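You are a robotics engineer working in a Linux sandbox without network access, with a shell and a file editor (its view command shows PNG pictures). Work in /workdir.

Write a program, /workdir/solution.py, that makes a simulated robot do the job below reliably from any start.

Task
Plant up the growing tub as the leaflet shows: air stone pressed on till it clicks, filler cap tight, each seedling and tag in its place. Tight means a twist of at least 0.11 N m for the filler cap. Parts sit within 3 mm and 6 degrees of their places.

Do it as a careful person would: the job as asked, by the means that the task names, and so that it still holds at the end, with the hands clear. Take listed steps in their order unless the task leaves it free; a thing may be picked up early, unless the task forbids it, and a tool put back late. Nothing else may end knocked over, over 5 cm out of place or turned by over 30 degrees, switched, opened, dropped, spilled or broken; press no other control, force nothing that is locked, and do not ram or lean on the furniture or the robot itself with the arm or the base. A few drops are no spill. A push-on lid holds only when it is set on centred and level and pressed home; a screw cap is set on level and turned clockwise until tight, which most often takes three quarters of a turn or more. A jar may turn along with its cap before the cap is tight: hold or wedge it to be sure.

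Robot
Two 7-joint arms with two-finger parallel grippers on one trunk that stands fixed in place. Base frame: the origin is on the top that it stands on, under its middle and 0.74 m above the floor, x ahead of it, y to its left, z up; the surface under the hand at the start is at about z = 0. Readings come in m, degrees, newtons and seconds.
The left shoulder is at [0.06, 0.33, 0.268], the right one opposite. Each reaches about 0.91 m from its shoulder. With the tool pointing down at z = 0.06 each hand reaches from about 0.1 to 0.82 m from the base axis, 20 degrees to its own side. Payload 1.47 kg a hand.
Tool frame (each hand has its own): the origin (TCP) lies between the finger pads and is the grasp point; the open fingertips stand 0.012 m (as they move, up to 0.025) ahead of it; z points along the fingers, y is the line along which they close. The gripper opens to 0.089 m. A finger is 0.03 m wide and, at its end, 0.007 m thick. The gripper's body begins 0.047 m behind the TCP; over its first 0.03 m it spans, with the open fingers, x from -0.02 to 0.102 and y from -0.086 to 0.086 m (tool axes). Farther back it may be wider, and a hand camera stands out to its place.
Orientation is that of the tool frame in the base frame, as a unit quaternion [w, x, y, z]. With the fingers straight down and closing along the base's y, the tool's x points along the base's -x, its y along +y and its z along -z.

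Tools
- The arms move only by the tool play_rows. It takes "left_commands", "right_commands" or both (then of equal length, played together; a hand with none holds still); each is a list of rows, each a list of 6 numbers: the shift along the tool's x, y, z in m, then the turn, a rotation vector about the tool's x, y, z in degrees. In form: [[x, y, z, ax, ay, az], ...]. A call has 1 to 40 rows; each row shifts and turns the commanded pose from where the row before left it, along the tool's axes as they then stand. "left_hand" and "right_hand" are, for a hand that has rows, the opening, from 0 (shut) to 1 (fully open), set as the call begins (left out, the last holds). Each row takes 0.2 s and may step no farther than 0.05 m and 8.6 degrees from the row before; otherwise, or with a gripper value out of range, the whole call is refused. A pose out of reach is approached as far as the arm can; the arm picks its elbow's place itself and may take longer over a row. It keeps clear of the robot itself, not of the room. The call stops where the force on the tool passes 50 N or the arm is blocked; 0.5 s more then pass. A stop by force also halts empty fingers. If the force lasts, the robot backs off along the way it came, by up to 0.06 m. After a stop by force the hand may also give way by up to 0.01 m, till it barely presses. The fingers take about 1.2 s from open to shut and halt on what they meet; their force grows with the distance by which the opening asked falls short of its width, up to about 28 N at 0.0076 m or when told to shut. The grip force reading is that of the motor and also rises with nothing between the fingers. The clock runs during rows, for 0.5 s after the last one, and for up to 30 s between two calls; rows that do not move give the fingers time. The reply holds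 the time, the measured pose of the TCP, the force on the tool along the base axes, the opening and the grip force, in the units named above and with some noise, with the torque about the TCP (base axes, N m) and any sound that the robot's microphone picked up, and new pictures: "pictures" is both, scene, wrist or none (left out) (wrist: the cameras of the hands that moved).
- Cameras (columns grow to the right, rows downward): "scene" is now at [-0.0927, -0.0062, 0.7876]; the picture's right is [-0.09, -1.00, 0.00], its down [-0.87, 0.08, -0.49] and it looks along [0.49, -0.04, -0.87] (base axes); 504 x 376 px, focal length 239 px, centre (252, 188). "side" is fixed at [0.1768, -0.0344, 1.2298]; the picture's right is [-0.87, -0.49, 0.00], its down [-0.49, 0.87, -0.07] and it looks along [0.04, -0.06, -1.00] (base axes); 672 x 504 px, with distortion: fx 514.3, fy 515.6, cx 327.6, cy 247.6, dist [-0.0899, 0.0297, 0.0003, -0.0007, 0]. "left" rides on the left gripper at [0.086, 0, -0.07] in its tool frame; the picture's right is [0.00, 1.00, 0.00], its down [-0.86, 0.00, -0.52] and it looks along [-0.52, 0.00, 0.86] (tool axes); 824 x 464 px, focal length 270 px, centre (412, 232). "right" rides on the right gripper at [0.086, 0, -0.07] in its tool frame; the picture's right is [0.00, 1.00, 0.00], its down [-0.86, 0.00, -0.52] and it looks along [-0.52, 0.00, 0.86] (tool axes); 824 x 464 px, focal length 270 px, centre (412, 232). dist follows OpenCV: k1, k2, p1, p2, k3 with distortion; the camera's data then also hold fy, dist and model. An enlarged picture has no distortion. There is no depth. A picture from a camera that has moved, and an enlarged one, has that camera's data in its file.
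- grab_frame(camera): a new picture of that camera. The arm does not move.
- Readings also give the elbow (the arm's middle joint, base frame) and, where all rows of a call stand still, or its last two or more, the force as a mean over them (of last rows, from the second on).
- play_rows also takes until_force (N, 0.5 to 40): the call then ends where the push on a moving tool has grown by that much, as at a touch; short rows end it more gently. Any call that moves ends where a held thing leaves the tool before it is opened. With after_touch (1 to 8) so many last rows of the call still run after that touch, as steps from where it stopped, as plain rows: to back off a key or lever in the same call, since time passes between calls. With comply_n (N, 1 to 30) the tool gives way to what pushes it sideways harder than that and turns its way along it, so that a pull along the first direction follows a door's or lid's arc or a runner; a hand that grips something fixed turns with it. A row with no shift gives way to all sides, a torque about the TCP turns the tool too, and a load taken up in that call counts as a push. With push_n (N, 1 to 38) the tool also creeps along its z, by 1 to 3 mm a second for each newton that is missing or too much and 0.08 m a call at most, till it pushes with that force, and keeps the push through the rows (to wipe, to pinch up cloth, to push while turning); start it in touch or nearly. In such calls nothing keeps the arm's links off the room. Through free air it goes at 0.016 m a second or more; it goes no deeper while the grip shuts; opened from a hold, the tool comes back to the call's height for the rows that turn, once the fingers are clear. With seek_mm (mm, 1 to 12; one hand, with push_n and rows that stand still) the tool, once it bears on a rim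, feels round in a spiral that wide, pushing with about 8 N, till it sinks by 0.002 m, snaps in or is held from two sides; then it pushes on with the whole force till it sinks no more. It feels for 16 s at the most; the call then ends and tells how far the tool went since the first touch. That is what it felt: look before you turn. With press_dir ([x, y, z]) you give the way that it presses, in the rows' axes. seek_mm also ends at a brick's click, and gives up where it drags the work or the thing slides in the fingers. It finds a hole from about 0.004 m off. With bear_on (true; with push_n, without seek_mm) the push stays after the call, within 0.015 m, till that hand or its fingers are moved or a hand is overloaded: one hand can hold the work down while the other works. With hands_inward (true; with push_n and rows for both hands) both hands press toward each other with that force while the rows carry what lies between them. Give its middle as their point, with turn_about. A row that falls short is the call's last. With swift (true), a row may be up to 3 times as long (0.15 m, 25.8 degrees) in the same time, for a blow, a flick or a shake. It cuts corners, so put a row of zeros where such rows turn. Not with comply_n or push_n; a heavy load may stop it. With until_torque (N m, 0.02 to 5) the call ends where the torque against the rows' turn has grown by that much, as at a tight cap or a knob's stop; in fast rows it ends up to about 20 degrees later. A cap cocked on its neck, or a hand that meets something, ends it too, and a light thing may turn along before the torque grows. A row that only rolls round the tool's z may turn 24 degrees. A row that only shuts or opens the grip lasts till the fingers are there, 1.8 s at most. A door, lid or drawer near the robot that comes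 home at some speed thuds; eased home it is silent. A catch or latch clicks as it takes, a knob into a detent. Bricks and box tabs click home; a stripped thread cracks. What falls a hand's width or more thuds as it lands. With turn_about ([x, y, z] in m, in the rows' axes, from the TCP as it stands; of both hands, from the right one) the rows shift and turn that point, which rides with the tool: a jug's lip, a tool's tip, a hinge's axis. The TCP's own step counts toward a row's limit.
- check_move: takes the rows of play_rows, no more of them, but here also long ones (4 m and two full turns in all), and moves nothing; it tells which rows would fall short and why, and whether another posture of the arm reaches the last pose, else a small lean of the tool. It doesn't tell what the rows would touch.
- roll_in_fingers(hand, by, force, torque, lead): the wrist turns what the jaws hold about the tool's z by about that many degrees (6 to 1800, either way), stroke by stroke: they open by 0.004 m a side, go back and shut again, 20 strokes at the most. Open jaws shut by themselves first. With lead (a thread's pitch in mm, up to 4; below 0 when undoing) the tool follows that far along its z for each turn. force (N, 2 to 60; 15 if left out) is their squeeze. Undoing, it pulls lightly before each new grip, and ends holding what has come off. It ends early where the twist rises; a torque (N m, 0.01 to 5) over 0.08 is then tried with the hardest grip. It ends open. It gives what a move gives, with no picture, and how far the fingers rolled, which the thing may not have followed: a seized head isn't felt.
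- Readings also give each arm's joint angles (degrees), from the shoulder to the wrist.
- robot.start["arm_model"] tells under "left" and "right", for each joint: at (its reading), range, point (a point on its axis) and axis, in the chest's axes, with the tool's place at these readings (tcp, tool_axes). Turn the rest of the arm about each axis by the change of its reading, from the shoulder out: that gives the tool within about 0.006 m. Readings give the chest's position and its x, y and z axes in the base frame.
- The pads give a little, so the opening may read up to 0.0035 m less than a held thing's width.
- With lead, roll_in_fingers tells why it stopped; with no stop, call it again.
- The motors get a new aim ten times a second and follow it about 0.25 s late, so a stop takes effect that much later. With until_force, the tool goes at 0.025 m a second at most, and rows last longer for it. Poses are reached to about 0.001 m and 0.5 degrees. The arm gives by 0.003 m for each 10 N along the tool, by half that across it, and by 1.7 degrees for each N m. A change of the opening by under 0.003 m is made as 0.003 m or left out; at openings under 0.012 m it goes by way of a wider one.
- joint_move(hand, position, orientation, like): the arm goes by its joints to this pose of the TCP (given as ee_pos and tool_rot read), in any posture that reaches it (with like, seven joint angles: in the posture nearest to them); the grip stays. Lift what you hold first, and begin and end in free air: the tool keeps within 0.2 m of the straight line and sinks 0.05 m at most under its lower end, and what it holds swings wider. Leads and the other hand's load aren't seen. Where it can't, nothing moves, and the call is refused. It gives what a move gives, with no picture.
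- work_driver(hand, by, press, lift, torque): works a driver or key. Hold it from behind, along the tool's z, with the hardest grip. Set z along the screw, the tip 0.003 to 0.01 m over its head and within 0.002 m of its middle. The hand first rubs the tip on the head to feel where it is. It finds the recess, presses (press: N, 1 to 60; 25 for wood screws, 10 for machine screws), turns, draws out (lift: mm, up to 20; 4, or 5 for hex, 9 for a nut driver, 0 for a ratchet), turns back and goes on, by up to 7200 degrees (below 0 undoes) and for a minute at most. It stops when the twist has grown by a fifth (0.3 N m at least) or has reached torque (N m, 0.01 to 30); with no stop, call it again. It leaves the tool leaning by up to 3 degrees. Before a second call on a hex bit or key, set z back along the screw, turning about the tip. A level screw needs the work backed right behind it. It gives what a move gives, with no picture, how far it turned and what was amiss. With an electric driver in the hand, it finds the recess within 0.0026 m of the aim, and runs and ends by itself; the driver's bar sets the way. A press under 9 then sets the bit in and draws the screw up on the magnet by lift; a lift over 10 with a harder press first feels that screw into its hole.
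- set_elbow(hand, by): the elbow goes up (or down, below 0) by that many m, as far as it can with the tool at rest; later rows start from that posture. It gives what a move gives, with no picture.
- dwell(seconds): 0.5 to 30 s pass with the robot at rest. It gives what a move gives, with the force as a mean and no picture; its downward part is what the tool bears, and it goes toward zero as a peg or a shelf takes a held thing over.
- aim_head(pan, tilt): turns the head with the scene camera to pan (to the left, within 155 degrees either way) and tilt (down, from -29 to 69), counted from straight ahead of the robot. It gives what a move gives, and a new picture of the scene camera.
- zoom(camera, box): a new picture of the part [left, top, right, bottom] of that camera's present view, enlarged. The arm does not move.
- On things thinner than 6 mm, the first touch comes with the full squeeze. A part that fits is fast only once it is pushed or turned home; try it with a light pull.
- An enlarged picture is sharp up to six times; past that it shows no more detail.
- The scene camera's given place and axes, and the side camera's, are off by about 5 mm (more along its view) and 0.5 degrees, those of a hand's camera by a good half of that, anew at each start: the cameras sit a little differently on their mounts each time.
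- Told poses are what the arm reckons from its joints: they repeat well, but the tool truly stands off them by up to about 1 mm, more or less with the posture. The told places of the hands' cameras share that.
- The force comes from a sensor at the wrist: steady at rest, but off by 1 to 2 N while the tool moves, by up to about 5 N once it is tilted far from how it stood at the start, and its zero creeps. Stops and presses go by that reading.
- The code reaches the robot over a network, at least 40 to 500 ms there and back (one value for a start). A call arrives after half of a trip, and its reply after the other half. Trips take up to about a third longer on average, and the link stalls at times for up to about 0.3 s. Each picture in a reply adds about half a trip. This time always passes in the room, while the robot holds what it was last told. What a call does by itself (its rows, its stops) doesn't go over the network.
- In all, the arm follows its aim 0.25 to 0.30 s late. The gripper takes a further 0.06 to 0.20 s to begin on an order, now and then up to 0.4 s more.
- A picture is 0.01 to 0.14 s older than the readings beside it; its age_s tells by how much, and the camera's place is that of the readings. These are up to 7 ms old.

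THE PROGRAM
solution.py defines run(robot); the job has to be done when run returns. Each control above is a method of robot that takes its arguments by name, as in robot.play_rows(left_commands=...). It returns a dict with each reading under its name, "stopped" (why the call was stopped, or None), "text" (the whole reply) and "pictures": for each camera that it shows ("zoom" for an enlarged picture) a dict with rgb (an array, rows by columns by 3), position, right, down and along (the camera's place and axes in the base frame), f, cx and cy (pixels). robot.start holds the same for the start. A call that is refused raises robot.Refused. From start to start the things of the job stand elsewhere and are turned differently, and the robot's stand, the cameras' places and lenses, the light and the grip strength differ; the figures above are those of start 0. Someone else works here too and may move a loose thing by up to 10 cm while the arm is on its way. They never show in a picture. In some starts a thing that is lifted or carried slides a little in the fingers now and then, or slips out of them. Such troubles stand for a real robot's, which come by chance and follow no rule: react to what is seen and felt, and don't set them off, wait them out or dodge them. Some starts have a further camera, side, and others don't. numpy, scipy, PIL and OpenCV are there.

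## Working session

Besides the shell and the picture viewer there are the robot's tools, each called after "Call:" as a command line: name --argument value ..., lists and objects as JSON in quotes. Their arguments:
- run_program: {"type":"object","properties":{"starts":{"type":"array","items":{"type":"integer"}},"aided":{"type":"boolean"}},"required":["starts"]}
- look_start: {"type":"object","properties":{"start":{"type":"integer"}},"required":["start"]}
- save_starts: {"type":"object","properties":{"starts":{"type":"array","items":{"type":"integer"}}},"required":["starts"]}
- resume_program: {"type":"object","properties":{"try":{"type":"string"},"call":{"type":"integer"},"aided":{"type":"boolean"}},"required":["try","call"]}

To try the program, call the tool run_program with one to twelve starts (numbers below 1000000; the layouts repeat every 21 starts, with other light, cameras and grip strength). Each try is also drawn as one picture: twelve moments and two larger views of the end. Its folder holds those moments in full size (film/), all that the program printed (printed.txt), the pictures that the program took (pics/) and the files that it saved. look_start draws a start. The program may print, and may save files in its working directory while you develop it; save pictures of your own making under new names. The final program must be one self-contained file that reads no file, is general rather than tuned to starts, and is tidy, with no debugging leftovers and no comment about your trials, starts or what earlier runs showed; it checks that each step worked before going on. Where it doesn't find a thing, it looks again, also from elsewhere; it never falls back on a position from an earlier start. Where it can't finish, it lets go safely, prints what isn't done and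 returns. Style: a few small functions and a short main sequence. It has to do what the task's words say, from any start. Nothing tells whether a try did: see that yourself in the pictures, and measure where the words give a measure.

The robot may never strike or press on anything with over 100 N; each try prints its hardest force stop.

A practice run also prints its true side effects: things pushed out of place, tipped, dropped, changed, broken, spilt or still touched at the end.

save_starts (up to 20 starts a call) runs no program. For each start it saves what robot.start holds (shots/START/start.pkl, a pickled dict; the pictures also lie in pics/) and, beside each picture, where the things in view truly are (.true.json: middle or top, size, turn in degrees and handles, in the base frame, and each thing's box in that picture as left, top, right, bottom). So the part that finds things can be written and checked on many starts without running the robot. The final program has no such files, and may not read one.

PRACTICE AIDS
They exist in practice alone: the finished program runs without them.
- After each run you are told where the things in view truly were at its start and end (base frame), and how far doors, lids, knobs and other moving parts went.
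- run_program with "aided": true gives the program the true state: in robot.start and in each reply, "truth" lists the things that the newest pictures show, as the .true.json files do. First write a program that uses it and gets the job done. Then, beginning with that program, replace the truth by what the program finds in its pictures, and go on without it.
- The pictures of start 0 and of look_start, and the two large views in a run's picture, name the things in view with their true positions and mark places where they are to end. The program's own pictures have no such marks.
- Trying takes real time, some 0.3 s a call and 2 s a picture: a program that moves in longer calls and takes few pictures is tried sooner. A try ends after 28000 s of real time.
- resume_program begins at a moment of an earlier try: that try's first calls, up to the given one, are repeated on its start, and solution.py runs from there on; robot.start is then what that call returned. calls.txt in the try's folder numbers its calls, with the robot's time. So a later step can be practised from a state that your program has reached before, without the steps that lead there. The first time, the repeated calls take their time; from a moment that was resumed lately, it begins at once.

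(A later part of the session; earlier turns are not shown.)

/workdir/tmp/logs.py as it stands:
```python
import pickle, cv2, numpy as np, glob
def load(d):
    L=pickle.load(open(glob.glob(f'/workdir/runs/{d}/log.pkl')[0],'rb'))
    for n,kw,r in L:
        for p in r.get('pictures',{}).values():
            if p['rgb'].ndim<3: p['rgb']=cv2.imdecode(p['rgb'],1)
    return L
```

```bash
cd /workdir; cat src/f_plan.py src/g_find.py
```

```text
# ---------------------------------------------------------------- planning

AMPLE = 0.012
WIDE, NARROW = 0.026, 0.013
TURNS = np.arange(0, 360, 15)
SWINGS = (0, -25, 25, -50, 50, -85, 85)
LEANS = (0, 12, -12, 24, -24, 36, -36, -42, 48, 58, 70)


@dataclass
class Carry:
    """One way to take a thing to a seat: the grip in the thing's frame and the postures above both ends."""
    score: float
    arm: Arm
    grip: np.ndarray
    width: float
    gap: float
    first: np.ndarray
    last: np.ndarray
    seat: Thing


def grips(room, source, lean, seat):
    """Tool poses on a part with level jaws and a lean, the fingertips clear of the ground; and its width."""
    kind, holds = source.kind, []
    flat = kind in TAGS and abs(source.pose[2, 1]) > 0.7
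    width = 2 * kind.radius if flat else kind.width
    tips = slab(0.015, width / 2 + 0.015, tip_length(width))
    floors = [(source.pose, room.ground(kind, source.middle) + (0 if flat else 0.003))]
    floors += [(pose(), kind.grip_height if seat.base else 0.005)] * int(seat.upright)
    for turn in TURNS[::12] + 90 * flat if kind in TAGS else TURNS:
        up = (source.pose @ pose(yaw=turn))[2, :3]
        grip = pose(0, 0, kind.grip_height + 0.006, turn, np.degrees(np.arctan2(up[0], up[2])) - lean, 180)
        grip = grip @ pose(z=0.008 - tip_length(width))
        for frame, floor in floors:
            grip[:3, 3] += frame[2, :3] * max(0, floor - moved(frame @ grip, tips)[:, 2].min())
        holds += [grip] * int(abs(up[1]) < 0.2 and (grip[2, 2] < 0.03 or not seat.upright))
    return np.array(holds), width


def stances(room, arm, tools, gap, without=None):
    """For each tool pose, the best posture above it and a score for the free space on the way down."""
    swings = np.repeat(SWINGS, len(tools))
    low = np.tile(tools, (len(SWINGS), 1, 1))
    high = at_height(low, HOVER)
    above, reached = arm.inverse(high, arm.guess(high, swings))
    below, also_reached = arm.inverse(low, above)
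    space = np.where(reached & also_reached, AMPLE, -1)
    for Q in (above, below):
        spare = np.minimum(Q - EASY_RANGE[0], EASY_RANGE[1] - Q).min(1)
        space = np.minimum.reduce([space, room.margin(arm, Q, gap, without), spare * 0.001])
    score = np.where(space > -0.003, np.minimum(space, 3 * space - 0.01), -1)
    for snag in arm.snags:
        near = norm(low[:, :2, 3] - snag[:2, 3], axis=1) < 0.03
        score -= near * np.where((low[:, :3, :3] * snag[:3, :3]).sum((1, 2)) > 2.9, 0.008, 0.0015)
    score -= 4e-5 * np.abs(swings) + 1e-5 * np.abs(above[:, 6])
    best = score.reshape(len(SWINGS), -1).argmax(0) * len(tools) + np.arange(len(tools))
    return above[best], score[best]


def ways_round(seat, grip):
    """The turns of a seat in which a gripped thing can be set on it, from above and with level jaws."""
    seats = [replace(seat, offset=seat.offset @ pose(yaw=turn)) for turn in (TURNS if seat.kind.round else TURNS[::12])]
    seats = [seat for seat in seats if abs((seat.pose @ grip)[2, 1]) < 0.2 and (seat.pose @ grip)[2, 2] < 0.03]
    return seats if seat.upright else [seat.spun(turn) for seat in seats for turn in TURNS]


def best_carry(room, thing, source, seat, leans, known):
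    """The best single carry of a thing from a source to a seat, with either arm. Known stances are reused."""
    best = Carry(-1, *[None] * 7)
    for play, lean, arm in itertools.product((WIDE, NARROW), leans, room.arms):
        cost = 1e-3 * abs(lean) ** 0.4 + 0.003 * (play == NARROW)
        if best.score > AMPLE - cost or max(apart(arm.foot, source.pose), apart(arm.foot, seat.pose)) > 0.85:
            continue
        holds, width = grips(room, source, lean, seat)
        key = source, arm, play, holds.tobytes()
        if key not in known:
            known[key] = stances(room, arm, source.pose @ holds, width + play, thing) if len(holds) else (holds, holds)
        first, taking = known[key]
        for i in np.argsort(-taking)[:2 - source.upright if thing.kind.round else 6]:
            seats = ways_round(seat, holds[i]) if 1.1 * taking[i] + 0.1 * AMPLE - cost > best.score else []
            if seats:
                last, setting = stances(room, arm, np.array([s.pose @ holds[i] for s in seats]), width + NARROW, thing)
                j = setting.argmax()
                score = min(taking[i], setting[j]) + 0.1 * (taking[i] + setting[j]) - cost
                if score > best.score:
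                    best = Carry(score, arm, holds[i], width, width + play, first[i], last[j], seats[j])
    return best


def stopovers(room, thing, goal):
    """Free seats where a thing can be set down to be taken anew, handiest first."""
    kind = thing.kind
    if not kind.round:
        return [seat for seat in room.vacant(thing) if min(apart(seat.pose, T) for T in (goal, thing.pose)) > 0.02]
    places = grid((0.35, room.end + 0.58), 0.25, 0.5, 0, 0.025).reshape(-1, 3)
    space = ground_gap(places, room.blocks(thing)) - kind.radius
    reach = np.min([np.abs(norm(places - arm.foot[:3, 3], axis=1) - 0.4) for arm in room.arms], 0)
    worth = np.minimum(space, 0.06) - 0.15 * norm(places - (thing.pose + goal)[:3, 3] / 2, axis=1)
    worth[(space < 0.02) | (reach > 0.22)] = -1
    spots = []
    while len(spots) < 16 and worth.max() > -1:
        spots.append(pose(*places[worth.argmax()]))
        worth[norm(places - spots[-1][:3, 3], axis=1) < 0.07] = -1
    frames = [pose(), pose(z=0.001) @ list(resting(kind))[1][1]]
    return [Thing(kind, spot @ frame) for frame in frames[:2 - thing.upright] for spot in spots]


def plan(room, thing, seat):
    """The next carry that brings a thing nearer to its seat: straight there, or to a stopover."""
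    kind, known = thing.kind, {}
    last_leans = LEANS if kind in TAGS else LEANS[:1] if kind is CAP else LEANS[:3]
    ready = kind in TAGS or (room.ground(kind, thing.middle) == 0 if kind is LID else thing.upright)
    best = best_carry(room, thing, thing, seat, last_leans * int(ready), known)
    for stopover in stopovers(room, thing, seat.pose):
        if best.score > 0.006:
            break
        carry = best_carry(room, thing, thing, stopover, LEANS, known)
        if carry.score > best.score:
            after = (seat, last_leans) if stopover.upright else (Thing(kind, pose(*stopover.middle[:2])), LEANS)
            carry.score = min(carry.score, best_carry(room, thing, carry.seat, *after, known).score - 0.003)
            best = max(best, carry, key=lambda option: option.score)
    if not best.arm:
        raise Setback(f"no arm can take the {kind.name} to its place")
    return best


# ---------------------------------------------------------------- finding things

PROUD = {CAP: 0.006, STONE: 0.002}
SUNK = {POT: 0.027, GREEN: 0.036, PURPLE: 0.036, ORANGE: 0.016, WHITE: 0.016}
SNUG = [0.002, 0.002, 0.0005, 2, 3, 4]


def level(play):
    """How far a fit may move something that stays on its ground."""
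    return [play, play, 0, 400 * play, 0, 0]


def bare_outlines(room, thing):
    """A thing's outlines, less those that its seated parts cover, and with the air stone on its barb."""
    parts = [part for part in room.things if part.base is thing and not part.away]
    outlines = thing.kind.outlines[:1] + [(body, name) for body, name in thing.kind.outlines[1:] if all(
        norm(body.mean(0)[:2] - part.offset[:2, 3]) > 0.01 for part in parts)]
    return outlines + [(moved(part.offset, STONE.outlines[0][0]), None) for part in parts if part.kind is STONE]


def locate(room, thing, views):
    """Measure a thing where it is thought to stand. The last view has to show it."""
    outlines = bare_outlines(room, thing)
    if thing.kind is not LID and room.ground(thing.kind, thing.middle) > 0.006 * (thing.kind is TUB):
        outlines = [(body, None) for body, _ in outlines]
    fits = [fit(views, outlines, thing.pose, level(0.01), 0.01)]
    if thing.kind.round and fits[0][1][-1] < 0.8:
        fits += [fit(views, outlines, pose(*shift) @ thing.pose, level(0.004), 0.004)
                 for shift in [(0, 0), *ring(0.005, 0, count=5)]]
    T, shares = max(fits, key=lambda option: option[1].mean() - 15 * apart(option[0], thing.pose))
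    NOTE("locate", thing, T, shares)
    if shares[-1] < 0.4:
        raise Setback(f"the {thing.kind.name} is not where it was")
    thing.offset = T


def signed(kind, T, views):
    """How plainly a part's sign shows where it should, from -0.2 to 0.1."""
    if not kind.sign:
        return 0
    name, *points = kind.sign
    facing = [view for view in views if points[0][0, 2] > 0 or unit((inv(T) @ view.told)[:3, 3])[2] < -0.35]
    shown = [[hue(name, view.colours(moved(T, spots)[None])) for spots in points] for view in facing]
    marks = np.array([np.percentile(inner, 80) - outer.mean() for inner, outer in shown])
    return np.nan_to_num(np.nanmean(np.clip(marks - 0.26, -0.2, 0.1)))


def likeness(guess, views, spread):
    """How well the pictures bear out a guess about a part, and the pose that fits them best."""
    floor = SUNK.get(guess.kind, 0) if guess.base else 0
    outlines = [(np.maximum(body, [-1, -1, floor]), None) for body, _ in guess.kind.outlines]
    T, shares = fit(views, outlines, guess.pose, spread, 0.004 + spread[0])
    return np.sort(shares)[len(views) // 3:].mean() + signed(guess.kind, T, views), T


def explore(room):
    """Look over the bench with both hand cameras, each time from somewhat other places."""
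    views, shift = [], (0, -12, 8)[next(room.rounds) % 3]
    for arm in reversed(room.arms):
        own = []
        for posture in room.lookouts(arm, np.array([60, 35, 10, -20]) + shift) + [arm.rest]:
            room.travel(arm, posture)
            own.append(room.look(arm))
        bench = grid((0.25, 0.3 * arm.foot[1, 3]), 0.2, 0.33, 0, 0.01)
        arm.grey = arm.grey + np.nanmedian([view.colours(bench) for view in own], axis=(0, 1, 2))
        views += own
    return views


def look_around(room, arm, place):
    """Pictures of a place from three sides, each from high up and from as low as the hand can go."""
    turns, rises = np.tile(TURNS, 3), np.repeat([0, 0.04, 0.08], len(TURNS))
    tools = np.array([place @ pose(0, 0, rise, turn, roll=180) @ pose(x=0.04) for turn, rise in zip(turns, rises)])
    postures, scores = stances(room, arm, tools, FULL_GAP)
    picks, views, spread = [], [], np.where(scores > 0.003, 120.0, -999)
    while len(picks) < 3 and spread.max() > 20:
        picks.append((spread - 500 * rises + 1000 * scores).argmax())
        spread = np.minimum(spread, np.abs(wrapped(turns - turns[picks[-1]])))
    for i in sorted(picks, key=lambda i: postures[i, 6]):
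        room.travel(arm, postures[i])
        views.append(room.look(arm))
        if tools[i, 2, 3] < HOVER - 0.03:
            arm.lower(tools[i], FULL_GAP)
            views.append(room.look(arm))
            arm.rise()
    return views


def sightings(room, thing, views, centre, half_x, half_y):
    """Where and how a lost thing may be lying in an area, best first, with the scores."""
    found, others = [], [other for other in room.things if not other.away and other is not thing]
    taken = room.fixtures + [solid for other in others if other.kind is LEAFLET for solid in other.blocks()]
    levels = {0} | {room.ground(thing.kind, other.middle) for other in others if other.kind in (TUB, LID)}
    for z, (kind, frame) in itertools.product(levels, resting(thing.kind)):
        for score, T in candidates(kind, views, centre, half_x, half_y, z):
            for turn in (0, 180)[:2 - kind.round]:
                guess = Thing(thing.kind, T @ pose(yaw=turn) @ frame)
                if (room.ground(thing.kind, guess.middle) == z and ground_gap(guess.middle[None], taken) > 0
                        and not is_other(guess, others)):
                    found.append((score + signed(thing.kind, guess.pose, views), guess))
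    return sorted(found, key=lambda entry: -entry[0])


def is_other(guess, others):
    """Whether a small part that is known already stands at that place."""
    return any(norm((other.middle - guess.middle)[:2 if other.kind is guess.kind else 3]) < 0.022
               for other in others if other.kind.radius < 0.03)


def recognise(room, thing, views, place):
    """The best guess of how a thing lies near a place, and how well the pictures bear it out."""
    kind, half = thing.kind, 0.09 + thing.kind.radius
    guesses = [replace(seat, offset=seat.offset @ pose(z=PROUD.get(kind, 0), pitch=lean))
               for seat in room.vacant(thing) if seat.base and apart(seat.pose, place) < half
               for lean in ((0, -7, 7) if kind in TAGS else (0,))]
    for base in {guess.base for guess in guesses if kind is not LID}:
        base.offset = fit(views, bare_outlines(room, base), base.pose, level(0.01), 0.01)[0]
    for _, guess in sightings(room, thing, views, place[:2, 3], half, half)[:12]:
        lying = kind.round and 1 < tilt(guess.pose) < 179
        guesses += [guess.spun(turn) for turn in ((0, 45, 90, 135) if lying else (0,))]
    options = [(0, None)]
    for guess in guesses:
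        score, T = likeness(guess, views, level(0.001 if guess.base else 0.006))
        if not guess.base or apart(T, guess.pose) < 0.003:
            options.append((score, guess if guess.base else Thing(kind, T)))
    for guess in guesses if max(score for score, _ in options) < 0.8 else ():
        score, T = likeness(guess, views, SNUG if guess.base else [0.006] * 3 + [10] * 3)
        if guess.base:
            options.append((score + 0.02, replace(guess, offset=inv(guess.base.pose) @ T) if kind in TAGS else guess))
        else:
            options.append((score - 0.05, Thing(kind, T)))
    return max(options, key=lambda option: option[0])


def identify(room, thing, places):
    """Look closely at one place after another till it is plain how a thing lies. Returns whether it was found."""
    best, best_guess = 0.7, None
    for place in places:
        place, views = pose(*place[:2, 3], room.ground(thing.kind, place[:3, 3]) + 0.1), []
        for arm in sorted(room.arms, key=lambda arm: abs(apart(arm.foot, place) - 0.4)):
            views += look_around(room, arm, place) if len(views) < 3 else []
        score, guess = recognise(room, thing, views, place) if views else (0, None)
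        NOTE("identify", thing, guess.pose if guess else place, score, len(views), guess.base.kind.name if guess and guess.base else "")
        if score > best:
            best, best_guess = score, guess
        if best > 0.85 or best_guess and best_guess.base:
            break
    if best_guess:
        thing.offset, thing.base, thing.away = best_guess.offset, best_guess.base, False
    return best_guess is not None


def search(room, thing, views):
    """Find a lost thing: where the wide views show its like, where it was last, or in a free seat."""
    leads = sightings(room, thing, views, *room.bench) + [(0.8, thing)] + [(0.5, seat) for seat in room.vacant(thing)]
    places = []
    for _, lead in sorted(leads, key=lambda lead: 0.5 * apart(lead[1].pose, thing.pose) - lead[0]):
        places += [pose(*lead.middle)] * all(apart(lead.pose, place) > 0.06 for place in places)
    if not identify(room, thing, places[:7]):
        raise Setback(f"a {thing.kind.name} is not in sight")


def take_stock(room, views):
    """Find the large things anew, and mark the small ones as away that don't show where they were."""
    taken = list(room.fixtures)
    for kind in (TUB, LID, LEAFLET, HOLDER, CAP, STONE, GREEN, PURPLE, POT):
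        wanted = [thing for thing in room.all(kind) if not thing.base and not (thing.away and room.job)]
        found = wanted and candidates(kind, views, *room.bench, wanted[0].pose[2, 3])
        for thing in wanted:
            small = kind.radius < 0.03
            reach = 0.015 if small and room.job else 9
            T = next((T for score, T in found if score > 0.55 and apart(T, thing.pose) < reach
                      and ground_gap(T[None, :3, 3], taken) > 0.012), None)
            if T is None and not small and not room.job:
                raise Setback(f"the {kind.name} is not in sight")
            if T is not None:
                T = T @ pose(yaw=180 * (kind is not LEAFLET and T[:3, 0] @ thing.pose[:3, 0] < 0))
                thing.offset = fit(views, bare_outlines(room, thing), T, level(0.01), 0.012)[0]
            thing.away = T is None and small
            taken += thing.blocks()


def list_tags(holder, views):
    """The holder's four tags; the two redder ones are the orange ones."""
    places = [pose(x, 0, 0.012) for x in (-0.072, -0.024, 0.024, 0.072)]
    head = grid((0, 0), 0.01, 0.01, 0, 0.004)[..., [0, 2, 1]] + [0, 0, 0.053]
    redness = [np.nanmedian([hue("red", view.colours(moved(holder.pose @ place, head))) for view in views])
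               for place in places]
    return [Thing(ORANGE if rank >= 2 else WHITE, place, holder)
            for place, rank in zip(places, np.argsort(np.argsort(redness)))]


def calibrate(room, arm, far_views):
    """Learn how a hand's camera sits, from pictures of the tub or the lid."""
    thing = min(room.all(TUB, LID), key=lambda thing: apart(arm.foot, thing.pose) + 0.15 * (thing.kind is LID))
    views = look_around(room, arm, thing.pose @ pose(z=thing.kind.height + 0.07))
    own = [view for view in far_views if view.arm is arm]
    thing.offset, shares = fit(own + views, thing.kind.outlines, thing.pose, level(0.01), 0.01, calibrate=arm)
    NOTE("calibrate", thing, thing.pose, shares.round(2), arm.mount)
    if shares[-len(views):].min() < 0.4:
        raise Setback(f"the {thing.kind.name} did not stay where it was")
    return views


def face_tube(tub, views):
    """Turn the tub's frame so that its air tube leads off along +y."""
    ridges = []
    for side in (1, -1):
        strip = hue("bright", mosaic(views, moved(tub.pose, grid((0, 0.038 * side), 0.014, 0.016, 0.009, 0.002))))
        ridges.append(np.nanmean(strip[3:-3].max(0) - np.maximum(strip[0], strip[-1])))
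    tub.offset = tub.offset @ pose(yaw=180 * int(np.argmax(ridges)))
    NOTE("tube", tub, tub.pose, *ridges)


def list_job(tub, lid):
    """The leaflet's steps, in order. The lid's frame has the air tube at +y once it is on."""
    return ([Thing(STONE, pose(z=0.018), tub), Thing(LID, pose(z=0.075), tub), Thing(CAP, pose(z=0.025), lid)]
            + [Thing(POT, pose(x, y, -0.012), lid) for x, y in HOLES]
            + [Thing(PURPLE if y > 0 else GREEN, pose(x, y, -0.009), lid) for x, y in HOLES]
            + [Thing(ORANGE if x > 0 else WHITE, pose(x, y, 0.014), lid) for x, y in SLOTS])


def survey(room):
    """Find all parts, calibrate both cameras and list the job."""
    kinds = [TUB, LID, HOLDER, LEAFLET, CAP, STONE] + [GREEN, PURPLE] * 2 + [POT] * 4
    tub, lid, holder, *_ = room.things = [Thing(kind, pose(0.3), away=True) for kind in kinds]
    room.explored = False
    views = explore(room)
    take_stock(room, views)
    room.things += list_tags(holder, views)
    room.explored = True
    face_tube(tub, [view for arm in room.arms for view in calibrate(room, arm, views)])
    room.job, room.stands = list_job(tub, lid), [replace(thing) for thing in room.all(LID, *TAGS)]


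def regroup(room):
    """Look over the bench again and find whatever has moved, slipped or fallen."""
    views = explore(room)
    take_stock(room, views)
    for thing in room.things:
        if thing.away:
            search(room, thing, views)
```

```bash
cd /workdir; cat src/h_steps.py; cat tmp/dbg.py; cat tmp/res.py; cat tmp/probe_drop2.py
```

```text
# ---------------------------------------------------------------- handling

NEAR = 0.042
PATIENCE = 24
NUDGES = [(0, 0), *ring(0.002, 0, count=6)[[0, 3, 1, 4, 2, 5]]]


def holds(carry):
    return abs(carry.arm.read("finger_gap") - carry.width) < min(0.005, 0.6 * carry.width)


def check_hold(carry):
    if not holds(carry):
        raise Setback(f"the {carry.seat.kind.name} is not in the fingers")


def grip_seen(carry, view):
    """The grip as the picture shows it: the part may have slid between the fingers."""
    kind, tool = carry.seat.kind, carry.arm.tool
    if kind in TAGS:
        spread = [0, 0.001, 0, 0, 0, 0] if carry.width == kind.width else [0.002, 0.001, 0.001, 0, 4, 2]
    else:
        spread = [0.001] * 3 + [2 * (kind is LID)] * 2 + [0]
    outlines = [(body, None) for body, _ in kind.outlines]
    T, shares = fit([view], outlines, tool @ inv(carry.grip), spread, 0.006, axes=tool)
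    NOTE("in hand", Thing(kind, tool @ inv(carry.grip)), T, shares)
    if shares[0] < 0.7 and kind is LID:
        raise Setback("the lid has shifted in the fingers")
    return inv(T) @ tool if shares[0] > 0.7 else carry.grip


def take(room, thing, carry):
    """Go down over a thing, measuring it on the way, and take hold of it."""
    arm, kind, views = carry.arm, thing.kind, []
    room.travel(arm, carry.first)
    top = kind.height - kind.grip_height if thing.upright else 0.03
    for rise in (0.06, 0.02):
        arm.reach(pose(z=top + rise) @ thing.pose @ carry.grip, carry.gap)
        views.append(room.look(arm))
        locate(room, thing.base or thing, views)
    if carry.width == kind.width:
        arm.reach(thing.pose @ carry.grip)
    else:
        arm.reach(pose(z=0.004) @ thing.pose @ carry.grip, carry.width + NARROW)
        arm.slide(pose(z=-0.008) @ arm.tool, 0.001, until_force=2)
    arm.play([STILL], gap=0)
    check_hold(carry)
    footprint = silhouette(kind.outlines[0][0], np.array([0, 0, 99]), 24)[0] * [1, 1, 0]
    arm.load = [np.c_[moved(inv(carry.grip), footprint), np.full(len(footprint), 0.01)]]


def settle(arm, seat, grip):
    """Let a held thing down gently. Where it catches, press lightly, then try a little aside, and last feel round."""
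    kind = seat.kind
    home = (seat.pose @ grip)[2, 3] + (0.009 if kind in TAGS or not seat.base else PROUD.get(kind, 0) + 0.003)
    for nudge in NUDGES:
        if arm.lower(pose(z=-0.006) @ seat.pose @ pose(*nudge) @ grip, force=2.5, step=0.00125) < 0.001:
            raise Setback(f"the {kind.name} finds nothing to rest on")
        NOTE("short", seat, arm.tool @ inv(grip))
        if seat.base and (kind in TAGS or arm.tool[2, 3] > home):
            arm.press(8, 12)
            NOTE("short", seat, arm.tool @ inv(grip))
        if arm.tool[2, 3] < home:
            return
        arm.slide(pose(z=0.005) @ arm.tool, 0.002)
    arm.press(10, 2, seek_mm=4)
    NOTE("short", seat, arm.tool @ inv(grip))
    if arm.tool[2, 3] > home + 0.002:
        raise Setback(f"the {kind.name} does not go into its place")


def bring(room, carry):
    """Carry the held thing over its seat, measure both, and set it in."""
    arm, seat, views = carry.arm, carry.seat, []
    arm.rise()
    room.travel(arm, carry.last)
    for near in (False, True):
        check_hold(carry)
        views.append(room.look(arm))
        if seat.base and seat.kind is not LID:
            locate(room, seat.base, views)
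        grip = grip_seen(carry, views[-1])
        if not near:
            arm.lower(pose(z=NEAR) @ seat.pose @ grip)
    arm.clicked = False
    settle(arm, seat, grip)
    check_hold(carry)


def press_home(arm):
    for force in (22, 32):
        arm.press(force, 12)
        if arm.clicked:
            return
    raise Setback("the air stone did not click")


def screw_tight(arm):
    """Turn the cap till the torque is reached. A cap that jams early or never tightens is undone again."""
    rolled, tight = 0, False
    while not tight and rolled < 1500:
        reply = arm.call("roll_in_fingers", hand=arm.side, by=900, force=20, torque=0.2, lead=3)
        rolled, tight = rolled + max(float(reply["fingers rolled"]), 100), "torque asked for" in reply["text"]
        NOTE("rolled", rolled, arm.tool[2, 3] * 1000)
    if not tight or rolled < 400:
        arm.call("roll_in_fingers", hand=arm.side, by=-min(rolled + 200, 1000), force=20, lead=-3)
        raise Setback("the filler cap did not screw down")


def put_back(room, thing, carry):
    """Take a thing that is still held back to where it came from, or else set it down gently."""
    try:
        check_hold(carry)
        bring(room, carry)
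    except Setback:
        if holds(carry):
            carry.arm.lower(at_height(carry.arm.tool, 0.02), force=3)
    thing.offset, thing.base = carry.arm.tool @ inv(carry.grip), None


def check_seat(room, arm, thing, fallen):
    """Look whether a thing sits as it was put; in doubt, look more closely how it lies."""
    view = room.look(arm)
    if thing.kind is LID:
        T, shares = fit([view], LID.outlines, thing.pose, [0.01, 0.01, 0.005, 4, 2, 2])
        NOTE("check", thing, T, shares)
        if shares[0] < 0.7 or abs(T[2, 3] - thing.pose[2, 3]) > 0.003 or tilt(T) > 1.2:
            raise Setback("the lid does not sit level")
        return
    score, T = likeness(thing, [view], SNUG)
    NOTE("check", thing, T, score)
    if (fallen or score < 0.62) and not identify(room, thing, [thing.pose]):
        raise Setback(f"the {thing.kind.name} is not where it was put")


def transfer(room, thing, carry):
    """Make one carry, fasten what needs it, let go and check the result."""
    arm, seat = carry.arm, carry.seat
    fasten = seat.base and {STONE: press_home, CAP: screw_tight}.get(thing.kind)
    if seat.base and thing.kind is LID:
        locate(room, seat.base, look_around(room, arm, seat.pose @ pose(z=0.07)))
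    try:
        take(room, thing, carry)
        origin, thing.away = replace(thing), True
        bring(room, carry)
        if fasten:
            fasten(arm)
    except Setback:
        if arm.load:
            put_back(room, thing, replace(carry, seat=origin, last=carry.first))
        raise
    finally:
        arm.let_go(carry.width + NARROW)
    thing.offset, thing.base, thing.away = seat.offset, seat.base, False
    if not fasten:
        check_seat(room, arm, thing, not origin.upright)


def advance(room, seat):
    """Find what is lost, or else bring a part nearer to a seat. After a setback, the parts concerned count as lost."""
    if any(thing.away for thing in room.things):
        return regroup(room)
    spare = [thing for thing in room.all(seat.kind) if not any(map(thing.fills, room.job))]
    thing = min(spare, key=lambda thing: (thing.upright, apart(thing.pose, seat.pose)))
    try:
        carry = plan(room, thing, seat)
        NOTE("CARRY", thing.kind.name, carry.arm.side, tilt(thing.pose), "->", tilt(carry.seat.pose), "lean", 180 - tilt(thing.pose @ carry.grip), 180 - tilt(carry.seat.pose @ carry.grip), carry.score * 1000, (carry.gap - carry.width) * 1000)
        transfer(room, thing, carry)
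    except Setback:
        for part in [thing] + [pot for pot in room.all(POT) if apart(pot.pose, seat.pose) < 0.01]:
            part.away = True
        raise


def open_seat(room):
    """The first seat of the job that is not filled. Once the lid is on, the tub is measured by its lid."""
    for seat in room.job:
        thing = next((thing for thing in room.things if thing.fills(seat)), None)
        if thing is None:
            return seat
        if thing.kind is LID and thing.base:
            thing.offset, thing.base = seat.pose, None
            seat.base.offset, seat.base.base = inv(seat.offset), thing
    return None


def plant(room):
    """Work through the job in its order, by stopovers and through setbacks."""
    effort = Counter()
    while seat := open_seat(room):
        if effort[seat] > PATIENCE:
            raise Setback(f"the {seat.kind.name} could not be put in its place")
        try:
            advance(room, seat)
            effort[seat] += 1
        except Setback as setback:
            print("SETBACK", setback)
            effort[seat] += 3


def start(room):
    for _ in range(4):
        try:
            room.make_way()
            return survey(room)
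        except Setback as setback:
            print("SETBACK", setback)
    raise Setback("the parts could not be found")


def run(robot):
    warnings.simplefilter("ignore", RuntimeWarning)
    room = Room(robot)
    try:
        start(room)
        plant(room)
    except Setback as setback:
        undone = [seat.kind.name for seat in room.job if not any(thing.fills(seat) for thing in room.things)]
        print(f"Stopped: {setback}. Not done: {', '.join(undone) or 'the whole job'}.")
    for arm in room.arms:
        with suppress(Setback):
            room.rest(arm)
    REC.grab_frame(camera="scene")


# ---- test harness
import pickle, time, traceback, warnings
warnings.simplefilter("ignore"); np.set_printoptions(linewidth=400, suppress=True)
LOG = []; NOTES = []; REC = None
_print = print; _file = open('notes.txt', 'w')
def print(*a, **k): _print(*a, file=_file, flush=True)
TN={'tub':'growing tub','lid':'tub lid','green seedling':'green basil seedling','purple seedling':'purple basil seedling','orange tag':'experiment tag','white tag':'control tag'}
def NOTE(what, *a):
    out = f'[{len(LOG) - 1}] {what}'
    if a and isinstance(a[0], Thing):
        th, T = a[0], a[1]; D = inv(th.pose) @ T; a = a[2:]
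        NOTES.append((len(LOG) - 1, what, th.kind.name, th.pose.copy(), T.copy()))
        out += f' {th.kind.name} d={np.round((T - th.pose)[:3, 3] * 1e3, 1)} {heading(D[:3, 0]):.1f}/{tilt(T):.1f}'
        X = [t for t in (REC.truth or []) if t['name'] == TN.get(th.kind.name, th.kind.name)]
        if X and what != 'short':
            c = (T @ pose(0, 0.008 * (th.kind is TUB), th.kind.height / 2))[:3, 3]
            t = min(X, key=lambda t: norm(c - t['centre'])); e = c - t['centre']
            out += f' ERR={np.round(e * 1e3, 1)} tilt {t["tilt"]}' + ('' if th.kind.round else f' yaw {wrapped(heading(T[:3, 0]) - t["yaw"], 180):.1f}')
    print(out, *[np.round(x, 4 if np.ndim(x) else 2) if not isinstance(x, str) else x for x in a], flush=True)
class Rec:
    def __init__(s, robot):
        s.seen = {}; s.r = robot; s.start = robot.start; s.Refused = robot.Refused
        LOG.append(('start', {}, robot.start)); s.truth = robot.start.get('truth')
    def __getattr__(s, name):
        def f(**kw):
            try: r = getattr(s.r, name)(**kw)
            except s.r.Refused as e:
                print('   REFUSED', name, e, kw.get('like')); raise
            q = dict(r)
            q['pictures'] = {k: dict(p, rgb=cv2.imencode('.jpg', p['rgb'], [1, 95, cv2.IMWRITE_JPEG_SAMPLING_FACTOR, cv2.IMWRITE_JPEG_SAMPLING_FACTOR_444])[1]) for k, p in r.get('pictures', {}).items()}
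            LOG.append((name, kw, q)); s.truth = r.get('truth') or s.truth; s.seen.update({(t['name'], round(t['centre'][0], 2), round(t['centre'][1], 2)): t for t in r.get('truth', [])})
            extra = [l[:150] for l in r.get('text', '').split('\n') if 'heard' in l or 'reach' in l or 'left the' in l]
            if r.get('stopped') or extra: print('     [%d] t=%s' % (len(LOG) - 1, r.get('t')), name, str(r.get('stopped')).split(': ', 1)[-1][:45], [e for e in extra if e[:7] != 'stopped'])
            return r
        return f
_run = run
def run(robot):
    global REC
    REC = Rec(robot); t0 = time.time()
    try: _run(REC)
    except Exception: print(traceback.format_exc())
    finally:
        pickle.dump(LOG, open('log.pkl', 'wb')); pickle.dump(NOTES, open('notes.pkl', 'wb'))
        _print('calls', len(LOG), 't', LOG[-1][2].get('t'), 'real', round(time.time() - t0))
STATES = {}
_advance = advance
def advance(room, seat):
    ix = lambda t: None if t is None else room.things.index(t)
    enc = lambda ts: [(t.kind.name, t.offset.tolist(), ix(t.base), t.away) for t in ts]
    STATES[len(LOG) - 1] = dict(things=enc(room.things), job=enc(room.job), stands=enc(room.stands), end=float(room.end),
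        arms=[(a.mount.tolist(), a.grey.tolist(), a.rest.tolist(), [s.tolist() for s in a.snags]) for a in room.arms],
        model=REC.start["arm_model"], chest=list(REC.start["chest position"]))
    pickle.dump(STATES, open('states.pkl', 'wb'))
    return _advance(room, seat)
def restore(robot, S):
    import types
    robot.start = dict(robot.start, arm_model=S["model"], pictures={"right": None}); robot.start["chest position"] = S["chest"]
    g = globals(); g["bench_end"] = lambda v: S["end"]; view = Room.view; Room.view = lambda *a: None
    room = Room(robot); Room.view = view; room.explored = True
    K = {k.name: k for k in (TUB, LID, LEAFLET, HOLDER, CAP, STONE, GREEN, PURPLE, POT, ORANGE, WHITE)}
    for name in ("things", "job", "stands"):
        setattr(room, name, [Thing(K[n], np.array(o), None, away) for n, o, b, away in S[name]])
        for t, (_, _, b, _) in zip(getattr(room, name), S[name]): t.base = None if b is None else room.things[b]
    for a, (m, gr, r, sn) in zip(room.arms, S["arms"]): a.mount, a.grey, a.rest, a.snags = np.array(m), np.array(gr), np.array(r), [np.array(s) for s in sn]
    return room
# build a solution that resumes: res.py RUN CALL
import sys,pickle,glob
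S=pickle.load(open(f'/workdir/runs/{sys.argv[1]}/states.pkl','rb'))
if len(sys.argv)<3: print(sorted(S)); sys.exit()
s=''.join(open(f).read() for f in sorted(glob.glob('/workdir/src/*.py')))+open('/workdir/tmp/dbg.py').read()
s+=f'\nSTATE = {S[int(sys.argv[2])]!r}\n'+'''
def _run(robot):
    room = restore(robot, STATE)
    room.job = [j for k, j in enumerate(room.job) if any(t.fills(j) for t in room.things) or j is open_seat(room)] if ONE else room.job
    plant(room)
    REC.grab_frame(camera="scene")
'''+f'ONE = {len(sys.argv)<4}\n'
open('/workdir/solution.py','w').write(s)

_bring = bring; DROPPED = set(); P_DROP = 0.45
def bring(room, carry):
    arm, kind = carry.arm, carry.seat.kind
    key = (kind.name, *carry.seat.pose[:2, 3].round(2))
    if not carry.seat.base or carry.seat.base.kind is HOLDER or key in DROPPED: return _bring(room, carry)
    DROPPED.add(key)
    if RNG.random() > P_DROP * (0.4 if kind is LID else 1.5 if kind in (STONE, CAP) else 1): return _bring(room, carry)
    mode = RNG.choice(["low", "high", "way", "way", "moving", "over"]); gap = carry.width + 0.02
    if mode == "low": arm.slide(at_height(arm.tool, arm.tool[2, 3] + RNG.uniform(0.04, 0.12)), 0.02)
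    else: arm.rise()
    q0 = arm.read("joint angles")
    if mode in ("way", "moving"):
        q = q0 + RNG.uniform(0.1, 0.8) * (carry.last - q0)
        if room.margin(arm, np.linspace(q0, q, 20), gap, load=arm.load).min() > 0.004: arm.swing(q)
    if mode == "over": room.travel(arm, carry.last)
    if mode == "moving":
        goal = arm.tool; goal[:2, 3] += unit((carry.seat.pose - goal)[:2, 3]) * 0.04; arm.slide(goal, 0.012, gap=gap)
    else: arm.play([STILL] * 3, gap=gap)
    arm.play([STILL], gap=0)
    print("DROP", kind.name, mode, arm.tool[:3, 3].round(3))
    check_hold(carry)
def _run(robot):
    global RNG
    RNG = np.random.default_rng(int(abs(robot.start["left_ee_pos"][0] * 1e4 + robot.start["pictures"]["left"]["f"] * 100)))
    globals()["PATIENCE"] = 13
    room = Room(robot); start(room)
    for _ in range(4):
        try: plant(room); break
        except Setback as s:
            seat = open_seat(room); print("GAVE UP", s); REC.grab_frame(camera="scene")
            if seat.kind is LID: return
            lost = [t for t in room.things if t.away and t.kind is seat.kind] or [t for t in room.all(seat.kind) if not any(map(t.fills, room.job))][:1]
            room.things = [t for t in room.things if t not in lost[:1]]
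            room.job = [j for j in room.job if j is not seat and not (seat.kind is POT and apart(j.pose, seat.pose) < .01)]
    REC.grab_frame(camera="scene")
```

```bash
cd /workdir; cat tmp/drops.py; python3 tmp/drops.py 027 | cut -c1-260; cat tmp/sv.py
```

```text
import sys,glob,re
AB={'is not in the fingers':'empty','not where it was put':'notput','not where it was':'notthere','something is in the way':'way','no arm can':'noplan','not in sight':'nosight','slipped out':'slip','finds nothing':'norest','does not go':'nogo','no free way':'noroute','finds no way':'refused','stopped on its way':'stopped','did not screw':'noscrew','did not click':'noclick','not sit level':'unlevel','shifted':'shifted'}
for d in sorted(glob.glob('/workdir/runs/'+sys.argv[1]+'*')):
    out='== '+d[-7:]; on=False; cur=None; n=0
    for l in open(d+'/notes.txt'):
        m=re.match(r'\s*\[(\d+)\]',l); n=int(m[1]) if m else n
        if l.startswith('DROP'):
            w=l.split('[')[0].split(); cur=' '.join(w[1:-1]); out+=f'\n {n} {cur.split()[-1]} {w[-1]}:'; skip=True; on=True
        elif 'CARRY' in l:
            m=re.search(r'CARRY (.*) (left|right) (\S+) -> (\S+) lean (\S+) (\S+) (\S+)',l)
            if on and m[1]==cur: out+=f' C{n}({float(m[3]):.0f}>{float(m[4]):.0f} l{float(m[5]):.0f} s{float(m[7]):.0f})'
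            else: on=False
        elif l.startswith('SETBACK'):
            a=next((v for k,v in AB.items() if k in l),l.strip())
            if on and skip: skip=False
            elif on: out+=' '+a
            else: out+=f' <{n} {a}>'
        elif ' identify ' in l and on:
            m=re.search(r'identify (.*) d=.*?/(\S+)(?: ERR=\[(.*)\] tilt (\S+))?.* (\S+) (\d+) (.*)$',l)
            if m[1]==cur and float(m[5])>.7:
                e=max(abs(float(x)) for x in m[3].split()) if m[3] else -1
                s=f' i[{float(m[2]):.0f}/{m[4]} e{e:.0f}{" "+m[7][:3] if m[7] else ""}]'
                if s not in out[-60:]: out+=s
        elif l.startswith('GAVE UP'): out+=' GAVEUP'; on=False
        elif 'Traceback' in l: out+=' TRACEBACK'
        elif 'Error' in l: out+=' '+l.strip()[:80]
    print(out)
== start55 <75 notthere>
 249 pot moving: i[74/74 e0] noplan noplan i[74/74 e1] noplan GAVEUP
 386 pot moving: noplan noplan i[74/74 e0] noplan GAVEUP <561 way> <785 slip> <871 noplan> <954 noplan> <1016 noplan> GAVEUP
== start63
 75 stone low: i[0/0 e1] C128(0>0 l0 s13)
 233 cap high: C277(0>0 l0 s11)
 314 pot way: i[0/0 e0] C357(0>0 l0 s14)
 372 pot way: C416(0>0 l0 s14) C440(0>0 l36 s6) C466(0>0 l0 s12) C489(0>0 l0 s14)
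 504 pot over: i[0/0 e1 lid] C547(0>0 l0 s14)
 656 seedling way: i[86/86 e0] C723(86>86 l12 s6) i[86/86 e1] C767(86>0 l58 s6) i[0/0 e0] C813(0>0 l0 s14)
 852 seedling way: i[86/86 e2] noplan i[86/86 e1] noroute noroute noroute GAVEUP <1370 noroute> <1500 noroute> <1631 noroute>
 1791 seedling low: i[86/86 e1] C1972(86>86 l0 s0) GAVEUP
 2025 tag low: i[0/0 e1 tag] C2182(0>0 l0 s13) C2206(0>0 l0 s14) <2265 slip>
== start64
 176 pot way: i[74/74 e0] i[74/74 e1] i[74/74 e2] noplan noplan noplan GAVEUP
 675 pot moving: i[67/67 e2] C718(67>0 l2 s10) i[0/0 e1] C762(0>0 l0 s14) C786(0>0 l0 s12) C810(0>0 l0 s14)
 847 seedling moving: i[86/86 e0] C932(86>0 l12 s9) i[0/0 e1] C976(0>0 l0 s14)
 1013 seedling moving: i[86/86 e0] C1077(86>0 l12 s8) i[0/0 e1] C1122(0>0 l0 s11)
 1159 seedling over: i[0/0 e1 lid]
 1230 tag low: i[0/0 e1 tag] C1280(0>0 l0 s14) C1304(0>0 l0 s14)
 1366 tag way: i[104/103 e1] C1409(104>0 l48 s7) empty C1464(104>0 l48 s7) empty i[104/103 e1] C1519(104>0 l48 s7) empty GAVEUP
== start65
 82 stone over: i[0/0 e1 tub] C124(0>0 l0 s14) <176 notthere>
 255 lid over: i[0/0 e0 tub]
 335 cap low: i[0/0 e0] C378(0>0 l0 s11)
 416 pot over: i[0/0 e0 lid] C460(0>0 l24 s10) C483(0>0 l0 s14)
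 497 pot high: i[74/74 e1] C541(74>74 l12 s4) C585(74>0 l12 s7) i[0/0 e0] C630(0>0 l0 s14) C654(0>0 l12 s11) C677(0>0 l24 s4) C701(0>0 l0 s13)
 709 pot low: i[0/0 e0] C758(0>0 l0 s13)
 790 seedling low: i[86/86 e1] noplan noplan noplan noplan GAVEUP
 1184 seedling high: i[86/86 e2] C1271(86>0 l12 s9) i[0/0 e0] C1318(0>0 l0 s13)
 1354 seedling low: i[0/0 e1] C1421(0>0 l0 s14)
 1578 tag way: i[90/90 e0] C1642(90>0 l24 s5) empty C1695(90>0 l24 s5) empty i[90/90 e1] C1750(90>0 l24 s6) empty GAVEUP
== start66
 82 stone way: i[0/0 e1] C127(0>0 l0 s13)
 179 lid way: nosight nosight nosight nosight GAVEUP
== start67 <73 notthere>
 129 stone moving: i[90/90 e1] i[88/90 e1] noplan noplan GAVEUP
 424 cap way: i[152/0 e127] C487(152>90 l7 s7) empty i[152/0 e137] C585(152>90 l12 s7) empty i[151/0 e127] i[152/0 e127] C680(152>90 l8 s7) empty GAVEUP <717 refused> <855 nosight> <983 nosight> <1109 nosight> <1229 nosight> GAVEUP
 1245 pot over: i[0/0 e1 lid] C1286(0>0 l12 s11)
 1301 pot over:
== start68
 76 stone low: i[0/0 e0] C127(0>0 l0 s14)
 140 stone high: C184(0>0 l0 s14)
 266 cap moving: i[180/180 e0] C310(180>90 l24 s7) i[90/90 e1] C357(90>0 l24 s8) i[0/0 e1] C404(0>0 l0 s11)
 418 cap way: C461(0>0 l0 s11)
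 521 pot way: i[0/0 e1] C564(0>0 l0 s14)
 572 pot low: i[0/0 e0] C623(0>0 l0 s14) C647(0>0 l0 s14) C671(0>0 l12 s9) C694(0>0 l0 s12)
 708 pot moving: i[180/180 e1] C751(180>74 l36 s-1) i[74/74 e1] C795(74>0 l0 s9) i[0/0 e0] C839(0>0 l12 s12)
 874 seedling low: i[86/86 e1] C940(86>0 l12 s8) i[0/0 e0] C984(0>0 l0 s14)
 1021 seedling over: i[0/0 e0 lid]
 1097 seedling low: noroute noroute noroute noroute noroute GAVEUP <1228 noroute> <1228 noroute> <1228 noroute> <1228 noroute> <1228 noroute> GAVEUP <1228 noroute> <1228 noroute> <1228 noroute> <1228 noroute> <1228 noroute> GAVEUP <1228 noroute> <1228 noroute>
== start69
 193 cap high: i[90/90 e1] C236(90>0 l36 s-7) way i[152/90 e135] C307(152>90 l7 s7) empty C382(152>90 l8 s7) empty GAVEUP
 404 pot low: i[74/74 e1] C438(74>74 l36 s-7) refused C467(74>74 l36 s-15) refused i[74/74 e1] C495(74>74 l36 s-24) refused GAVEUP
 623 seedling way: i[86/86 e1] C713(86>86 l24 s-21) C758(86>0 l24 s7) i[0/0 e0] C803(0>0 l12 s10)
 863 tag high: i[11/11 e1 tag] C904(11>0 l1 s14) i[5/4 e1 lid] C950(0>0 l0 s13)
 964 tag high: i[11/11 e1 tag] C1005(11>0 l2 s13) i[0/0 e1 lid] <1158 nogo>
== start70
 81 stone way: i[88/90 e1] i[90/90 e13] i[65/90 e9] noplan i[90/90 e0] noplan i[42/90 e48] C588(42>90 l24 s-13) way GAVEUP
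 770 seedling way: i[86/86 e1] C835(86>0 l48 s6) i[0/0 e0] C880(0>0 l12 s10)
 916 seedling high: i[86/86 e1] C980(86>86 l0 s7) C1024(86>0 l24 s7) i[0/0 e0] C1068(0>0 l0 s14)
 1199 tag way: i[88/77 e73] i[104/77 e114] noplan nosight nosight nosight GAVEUP
== start71
 82 stone moving: i[90/90 e1] C135(90>90 l12 s4) C180(90>90 l24 s6) C225(90>0 l24 s7) i[0/0 e0] C271(0>0 l12 s10)
 394 pot low: C445(0>0 l0 s14) C469(0>0 l24 s11) C493(0>0 l0 s14)
 508 pot moving: i[74/74 e2] noplan i[74/74 e1] noplan noplan GAVEUP
 787 seedling moving: i[86/86 e2] noplan i[86/86 e1] noplan noplan noplan GAVEUP
 1328 tag way: i[90/90 e1] C1371(90>0 l24 s10) empty i[90/90 e0] C1428(90>0 l24 s10) empty i[90/90 e1] C1485(90>0 l24 s10) empty GAVEUP
 1516 tag way: C1559(90>0 l24 s10) empty i[90/90 e1] C1616(90>0 l24 s10) empty C1673(90>0 l24 s10) empty GAVEUP
== start72
 99 stone low: i[0/0 e1] C151(0>0 l0 s13)
 236 cap moving: i[154/180 e112] C346(154>90 l16 s4) empty i[149/180 e173] C401(149>90 l24 s4) empty i[143/180 e174] C478(143>90 l26 s7) empty GAVEUP
 530 pot high: i[74/74 e1] C573(74>74 l24 s4) i[74/74 e0] C618(74>0 l12 s10) i[0/0 e1] C664(0>0 l0 s14) notthere i[0/0 e0] C735(0>0 l0 s14) C759(0>0 l36 s7) notthere i[0/0 e1] C810(0>0 l12 s10) C833(0>0 l0 s14)
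 845 pot low: C890(0>0 l0 s14) C913(0>0 l0 s10)
 950 seedling way: i[86/86 e2] C1036(86>86 l0 s7) i[86/86 e1] C1081(86>0 l12 s9) i[0/0 e1] C1125(0>0 l0 s12)
 1140 seedling way: i[86/86 e2] C1206(86>0 l12 s9) i[0/0 e1] C1251(0>0 l0 s12)
 1360 tag moving: nosight nosight nosight nosight GAVEUP
== start94
 119 lid low: i[0/0 e1] C168(0>0 l0 s14)
 250 cap moving: C294(0>0 l0 s11) <326 notthere> <351 stopped> <372 stopped>
 414 pot low: i[180/180 e1] GAVEUP <464 noplan> <504 noplan> <545 noplan> <586 noplan> GAVEUP <610 noroute> <610 noroute> <610 noroute> <610 noroute> <695 stopped> GAVEUP <696 noroute> <696 noroute> <696 noroute> <697 stopped> <697 noroute>
 775 seedling way: i[86/86 e1] i[86/86 e2] noplan GAVEUP
import sys,types,glob,warnings,time; sys.path.insert(0,'/workdir/tmp')
from logs import *; from truths import truth; from PIL import Image
warnings.simplefilter('ignore')
for f in sorted(glob.glob('/workdir/src/*.py')): exec(compile(open(f).read(),f,'exec'))
def replay(d,upto=None):
    """room and all views of a run"""
    L=load(d); st=L[0][2]; room=Room(types.SimpleNamespace(start=st)); rd=room.arms[0].readings; V=[]
    for i,(n,kw,r) in enumerate(L[:upto]):
        rd.update(r)
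        for a in room.arms:
            if a.side in r.get('pictures',{}): V.append(room.view(a,r['pictures'][a.side])); V[-1].i=i; V[-1].truth=r.get('truth',[]); V[-1].gap=a.read('finger_gap')
    return room,V,L
def survey(s):
    room,V,L=replay(sorted(glob.glob(f'/workdir/runs/01[12]_start{s}'))[-1].split('/')[-1])
    for a in room.arms:
        c=np.concatenate([v.colours(grid((.25,a.foot[1,3]*.3),.2,.33,0,.01)).reshape(-1,3) for v in V if v.arm is a]); a.grey=np.nanmedian(c,0)
    tr={}
    for n,kw,r in L:
        for t in r.get('truth',[]): tr[(t['name'],tuple(np.round(t['centre'],2)))]=t
    return room,V,list(tr.values())
END=[-.55,-.85,-.55,-.85,-.45,-.65,-.45,-.85,-.65,-.75,-.55,-.85,-.85,-.55,-.75,-.55,-.55,-.45,-.45,-.85,-.45]
NAMES={'tub':'growing tub','lid':'tub lid','green seedling':'green basil seedling','purple seedling':'purple basil seedling','orange tag':'experiment tag','white tag':'control tag'}
def picture(v,items=(),dim=True):
    im=(np.exp(v.layers[...,:3])-8).clip(0,255).astype(np.uint8)
    if dim: im[v.layers[...,3]<9]=im[v.layers[...,3]<9]*.75+20
    im=np.ascontiguousarray(im)
    for outl,T in items:
        for body,name in outl:
            P,_=silhouette(moved(T,body),v.camera()[:3,3],90); uv=v.project(P)
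            for q in uv[np.abs(uv).max(1)<3000]: cv2.rectangle(im,(int(round(q[0])),int(round(q[1]))),(int(round(q[0])),int(round(q[1]))),(0,255,0),-1)
    return im
def sheet(ims,cols=4,sc=1,fn='/workdir/tmp/m.png'):
    ims=[cv2.resize(im,None,fx=sc,fy=sc,interpolation=cv2.INTER_AREA if sc<1 else cv2.INTER_NEAREST) for im in ims]
    while len(ims)%cols: ims.append(ims[0]*0)
    Image.fromarray(np.vstack([np.hstack(ims[i:i+cols]) for i in range(0,len(ims),cols)])).save(fn)
K={k.name:k for k in (TUB,LID,LEAFLET,HOLDER,CAP,STONE,GREEN,PURPLE,POT,ORANGE,WHITE)}
def NOTE(*a): pass
def full(d):
    """replay with mounts and notes"""
    import re,os
    room,V,L=replay(d); N=pickle.load(open(f'/workdir/runs/{d}/notes.pkl','rb'))
    f=f'/workdir/runs/{d}/notes.txt'; f=f if os.path.exists(f) else f'/workdir/runs/{d}/printed.txt'
    ms=[np.array(re.findall(r'\[([^\[]*)\]\s*$',l)[0].split(),float) for l in open(f) if ' calibrate ' in l]
    for a,m in zip(room.arms,ms): a.mount=m
    return room,{v.i:v for v in V},L,N
def crop(v,T,items=(),h=80):
    c=v.project(T[None,:3,3])[0].astype(int); im=np.pad(picture(v,items),((300,300),(300,300),(0,0)))
    return im[c[1]+300-h:c[1]+300+h,c[0]+300-h:c[0]+300+h]
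def greys(room,V):
    for a in room.arms:
        own=[v for v in V.values() if v.arm is a][1:6]; a.grey=np.nanmedian([v.colours(grid((.25,.3*a.foot[1,3]),.2,.33,0,.01)) for v in own],axis=(0,1,2))
def true_of(v,name,T):
    X=[t for t in v.truth if t['name']==NAMES.get(name,name)]
    return min(X,key=lambda t:norm(T[:2,3]-t['centre'][:2])) if X else None
```

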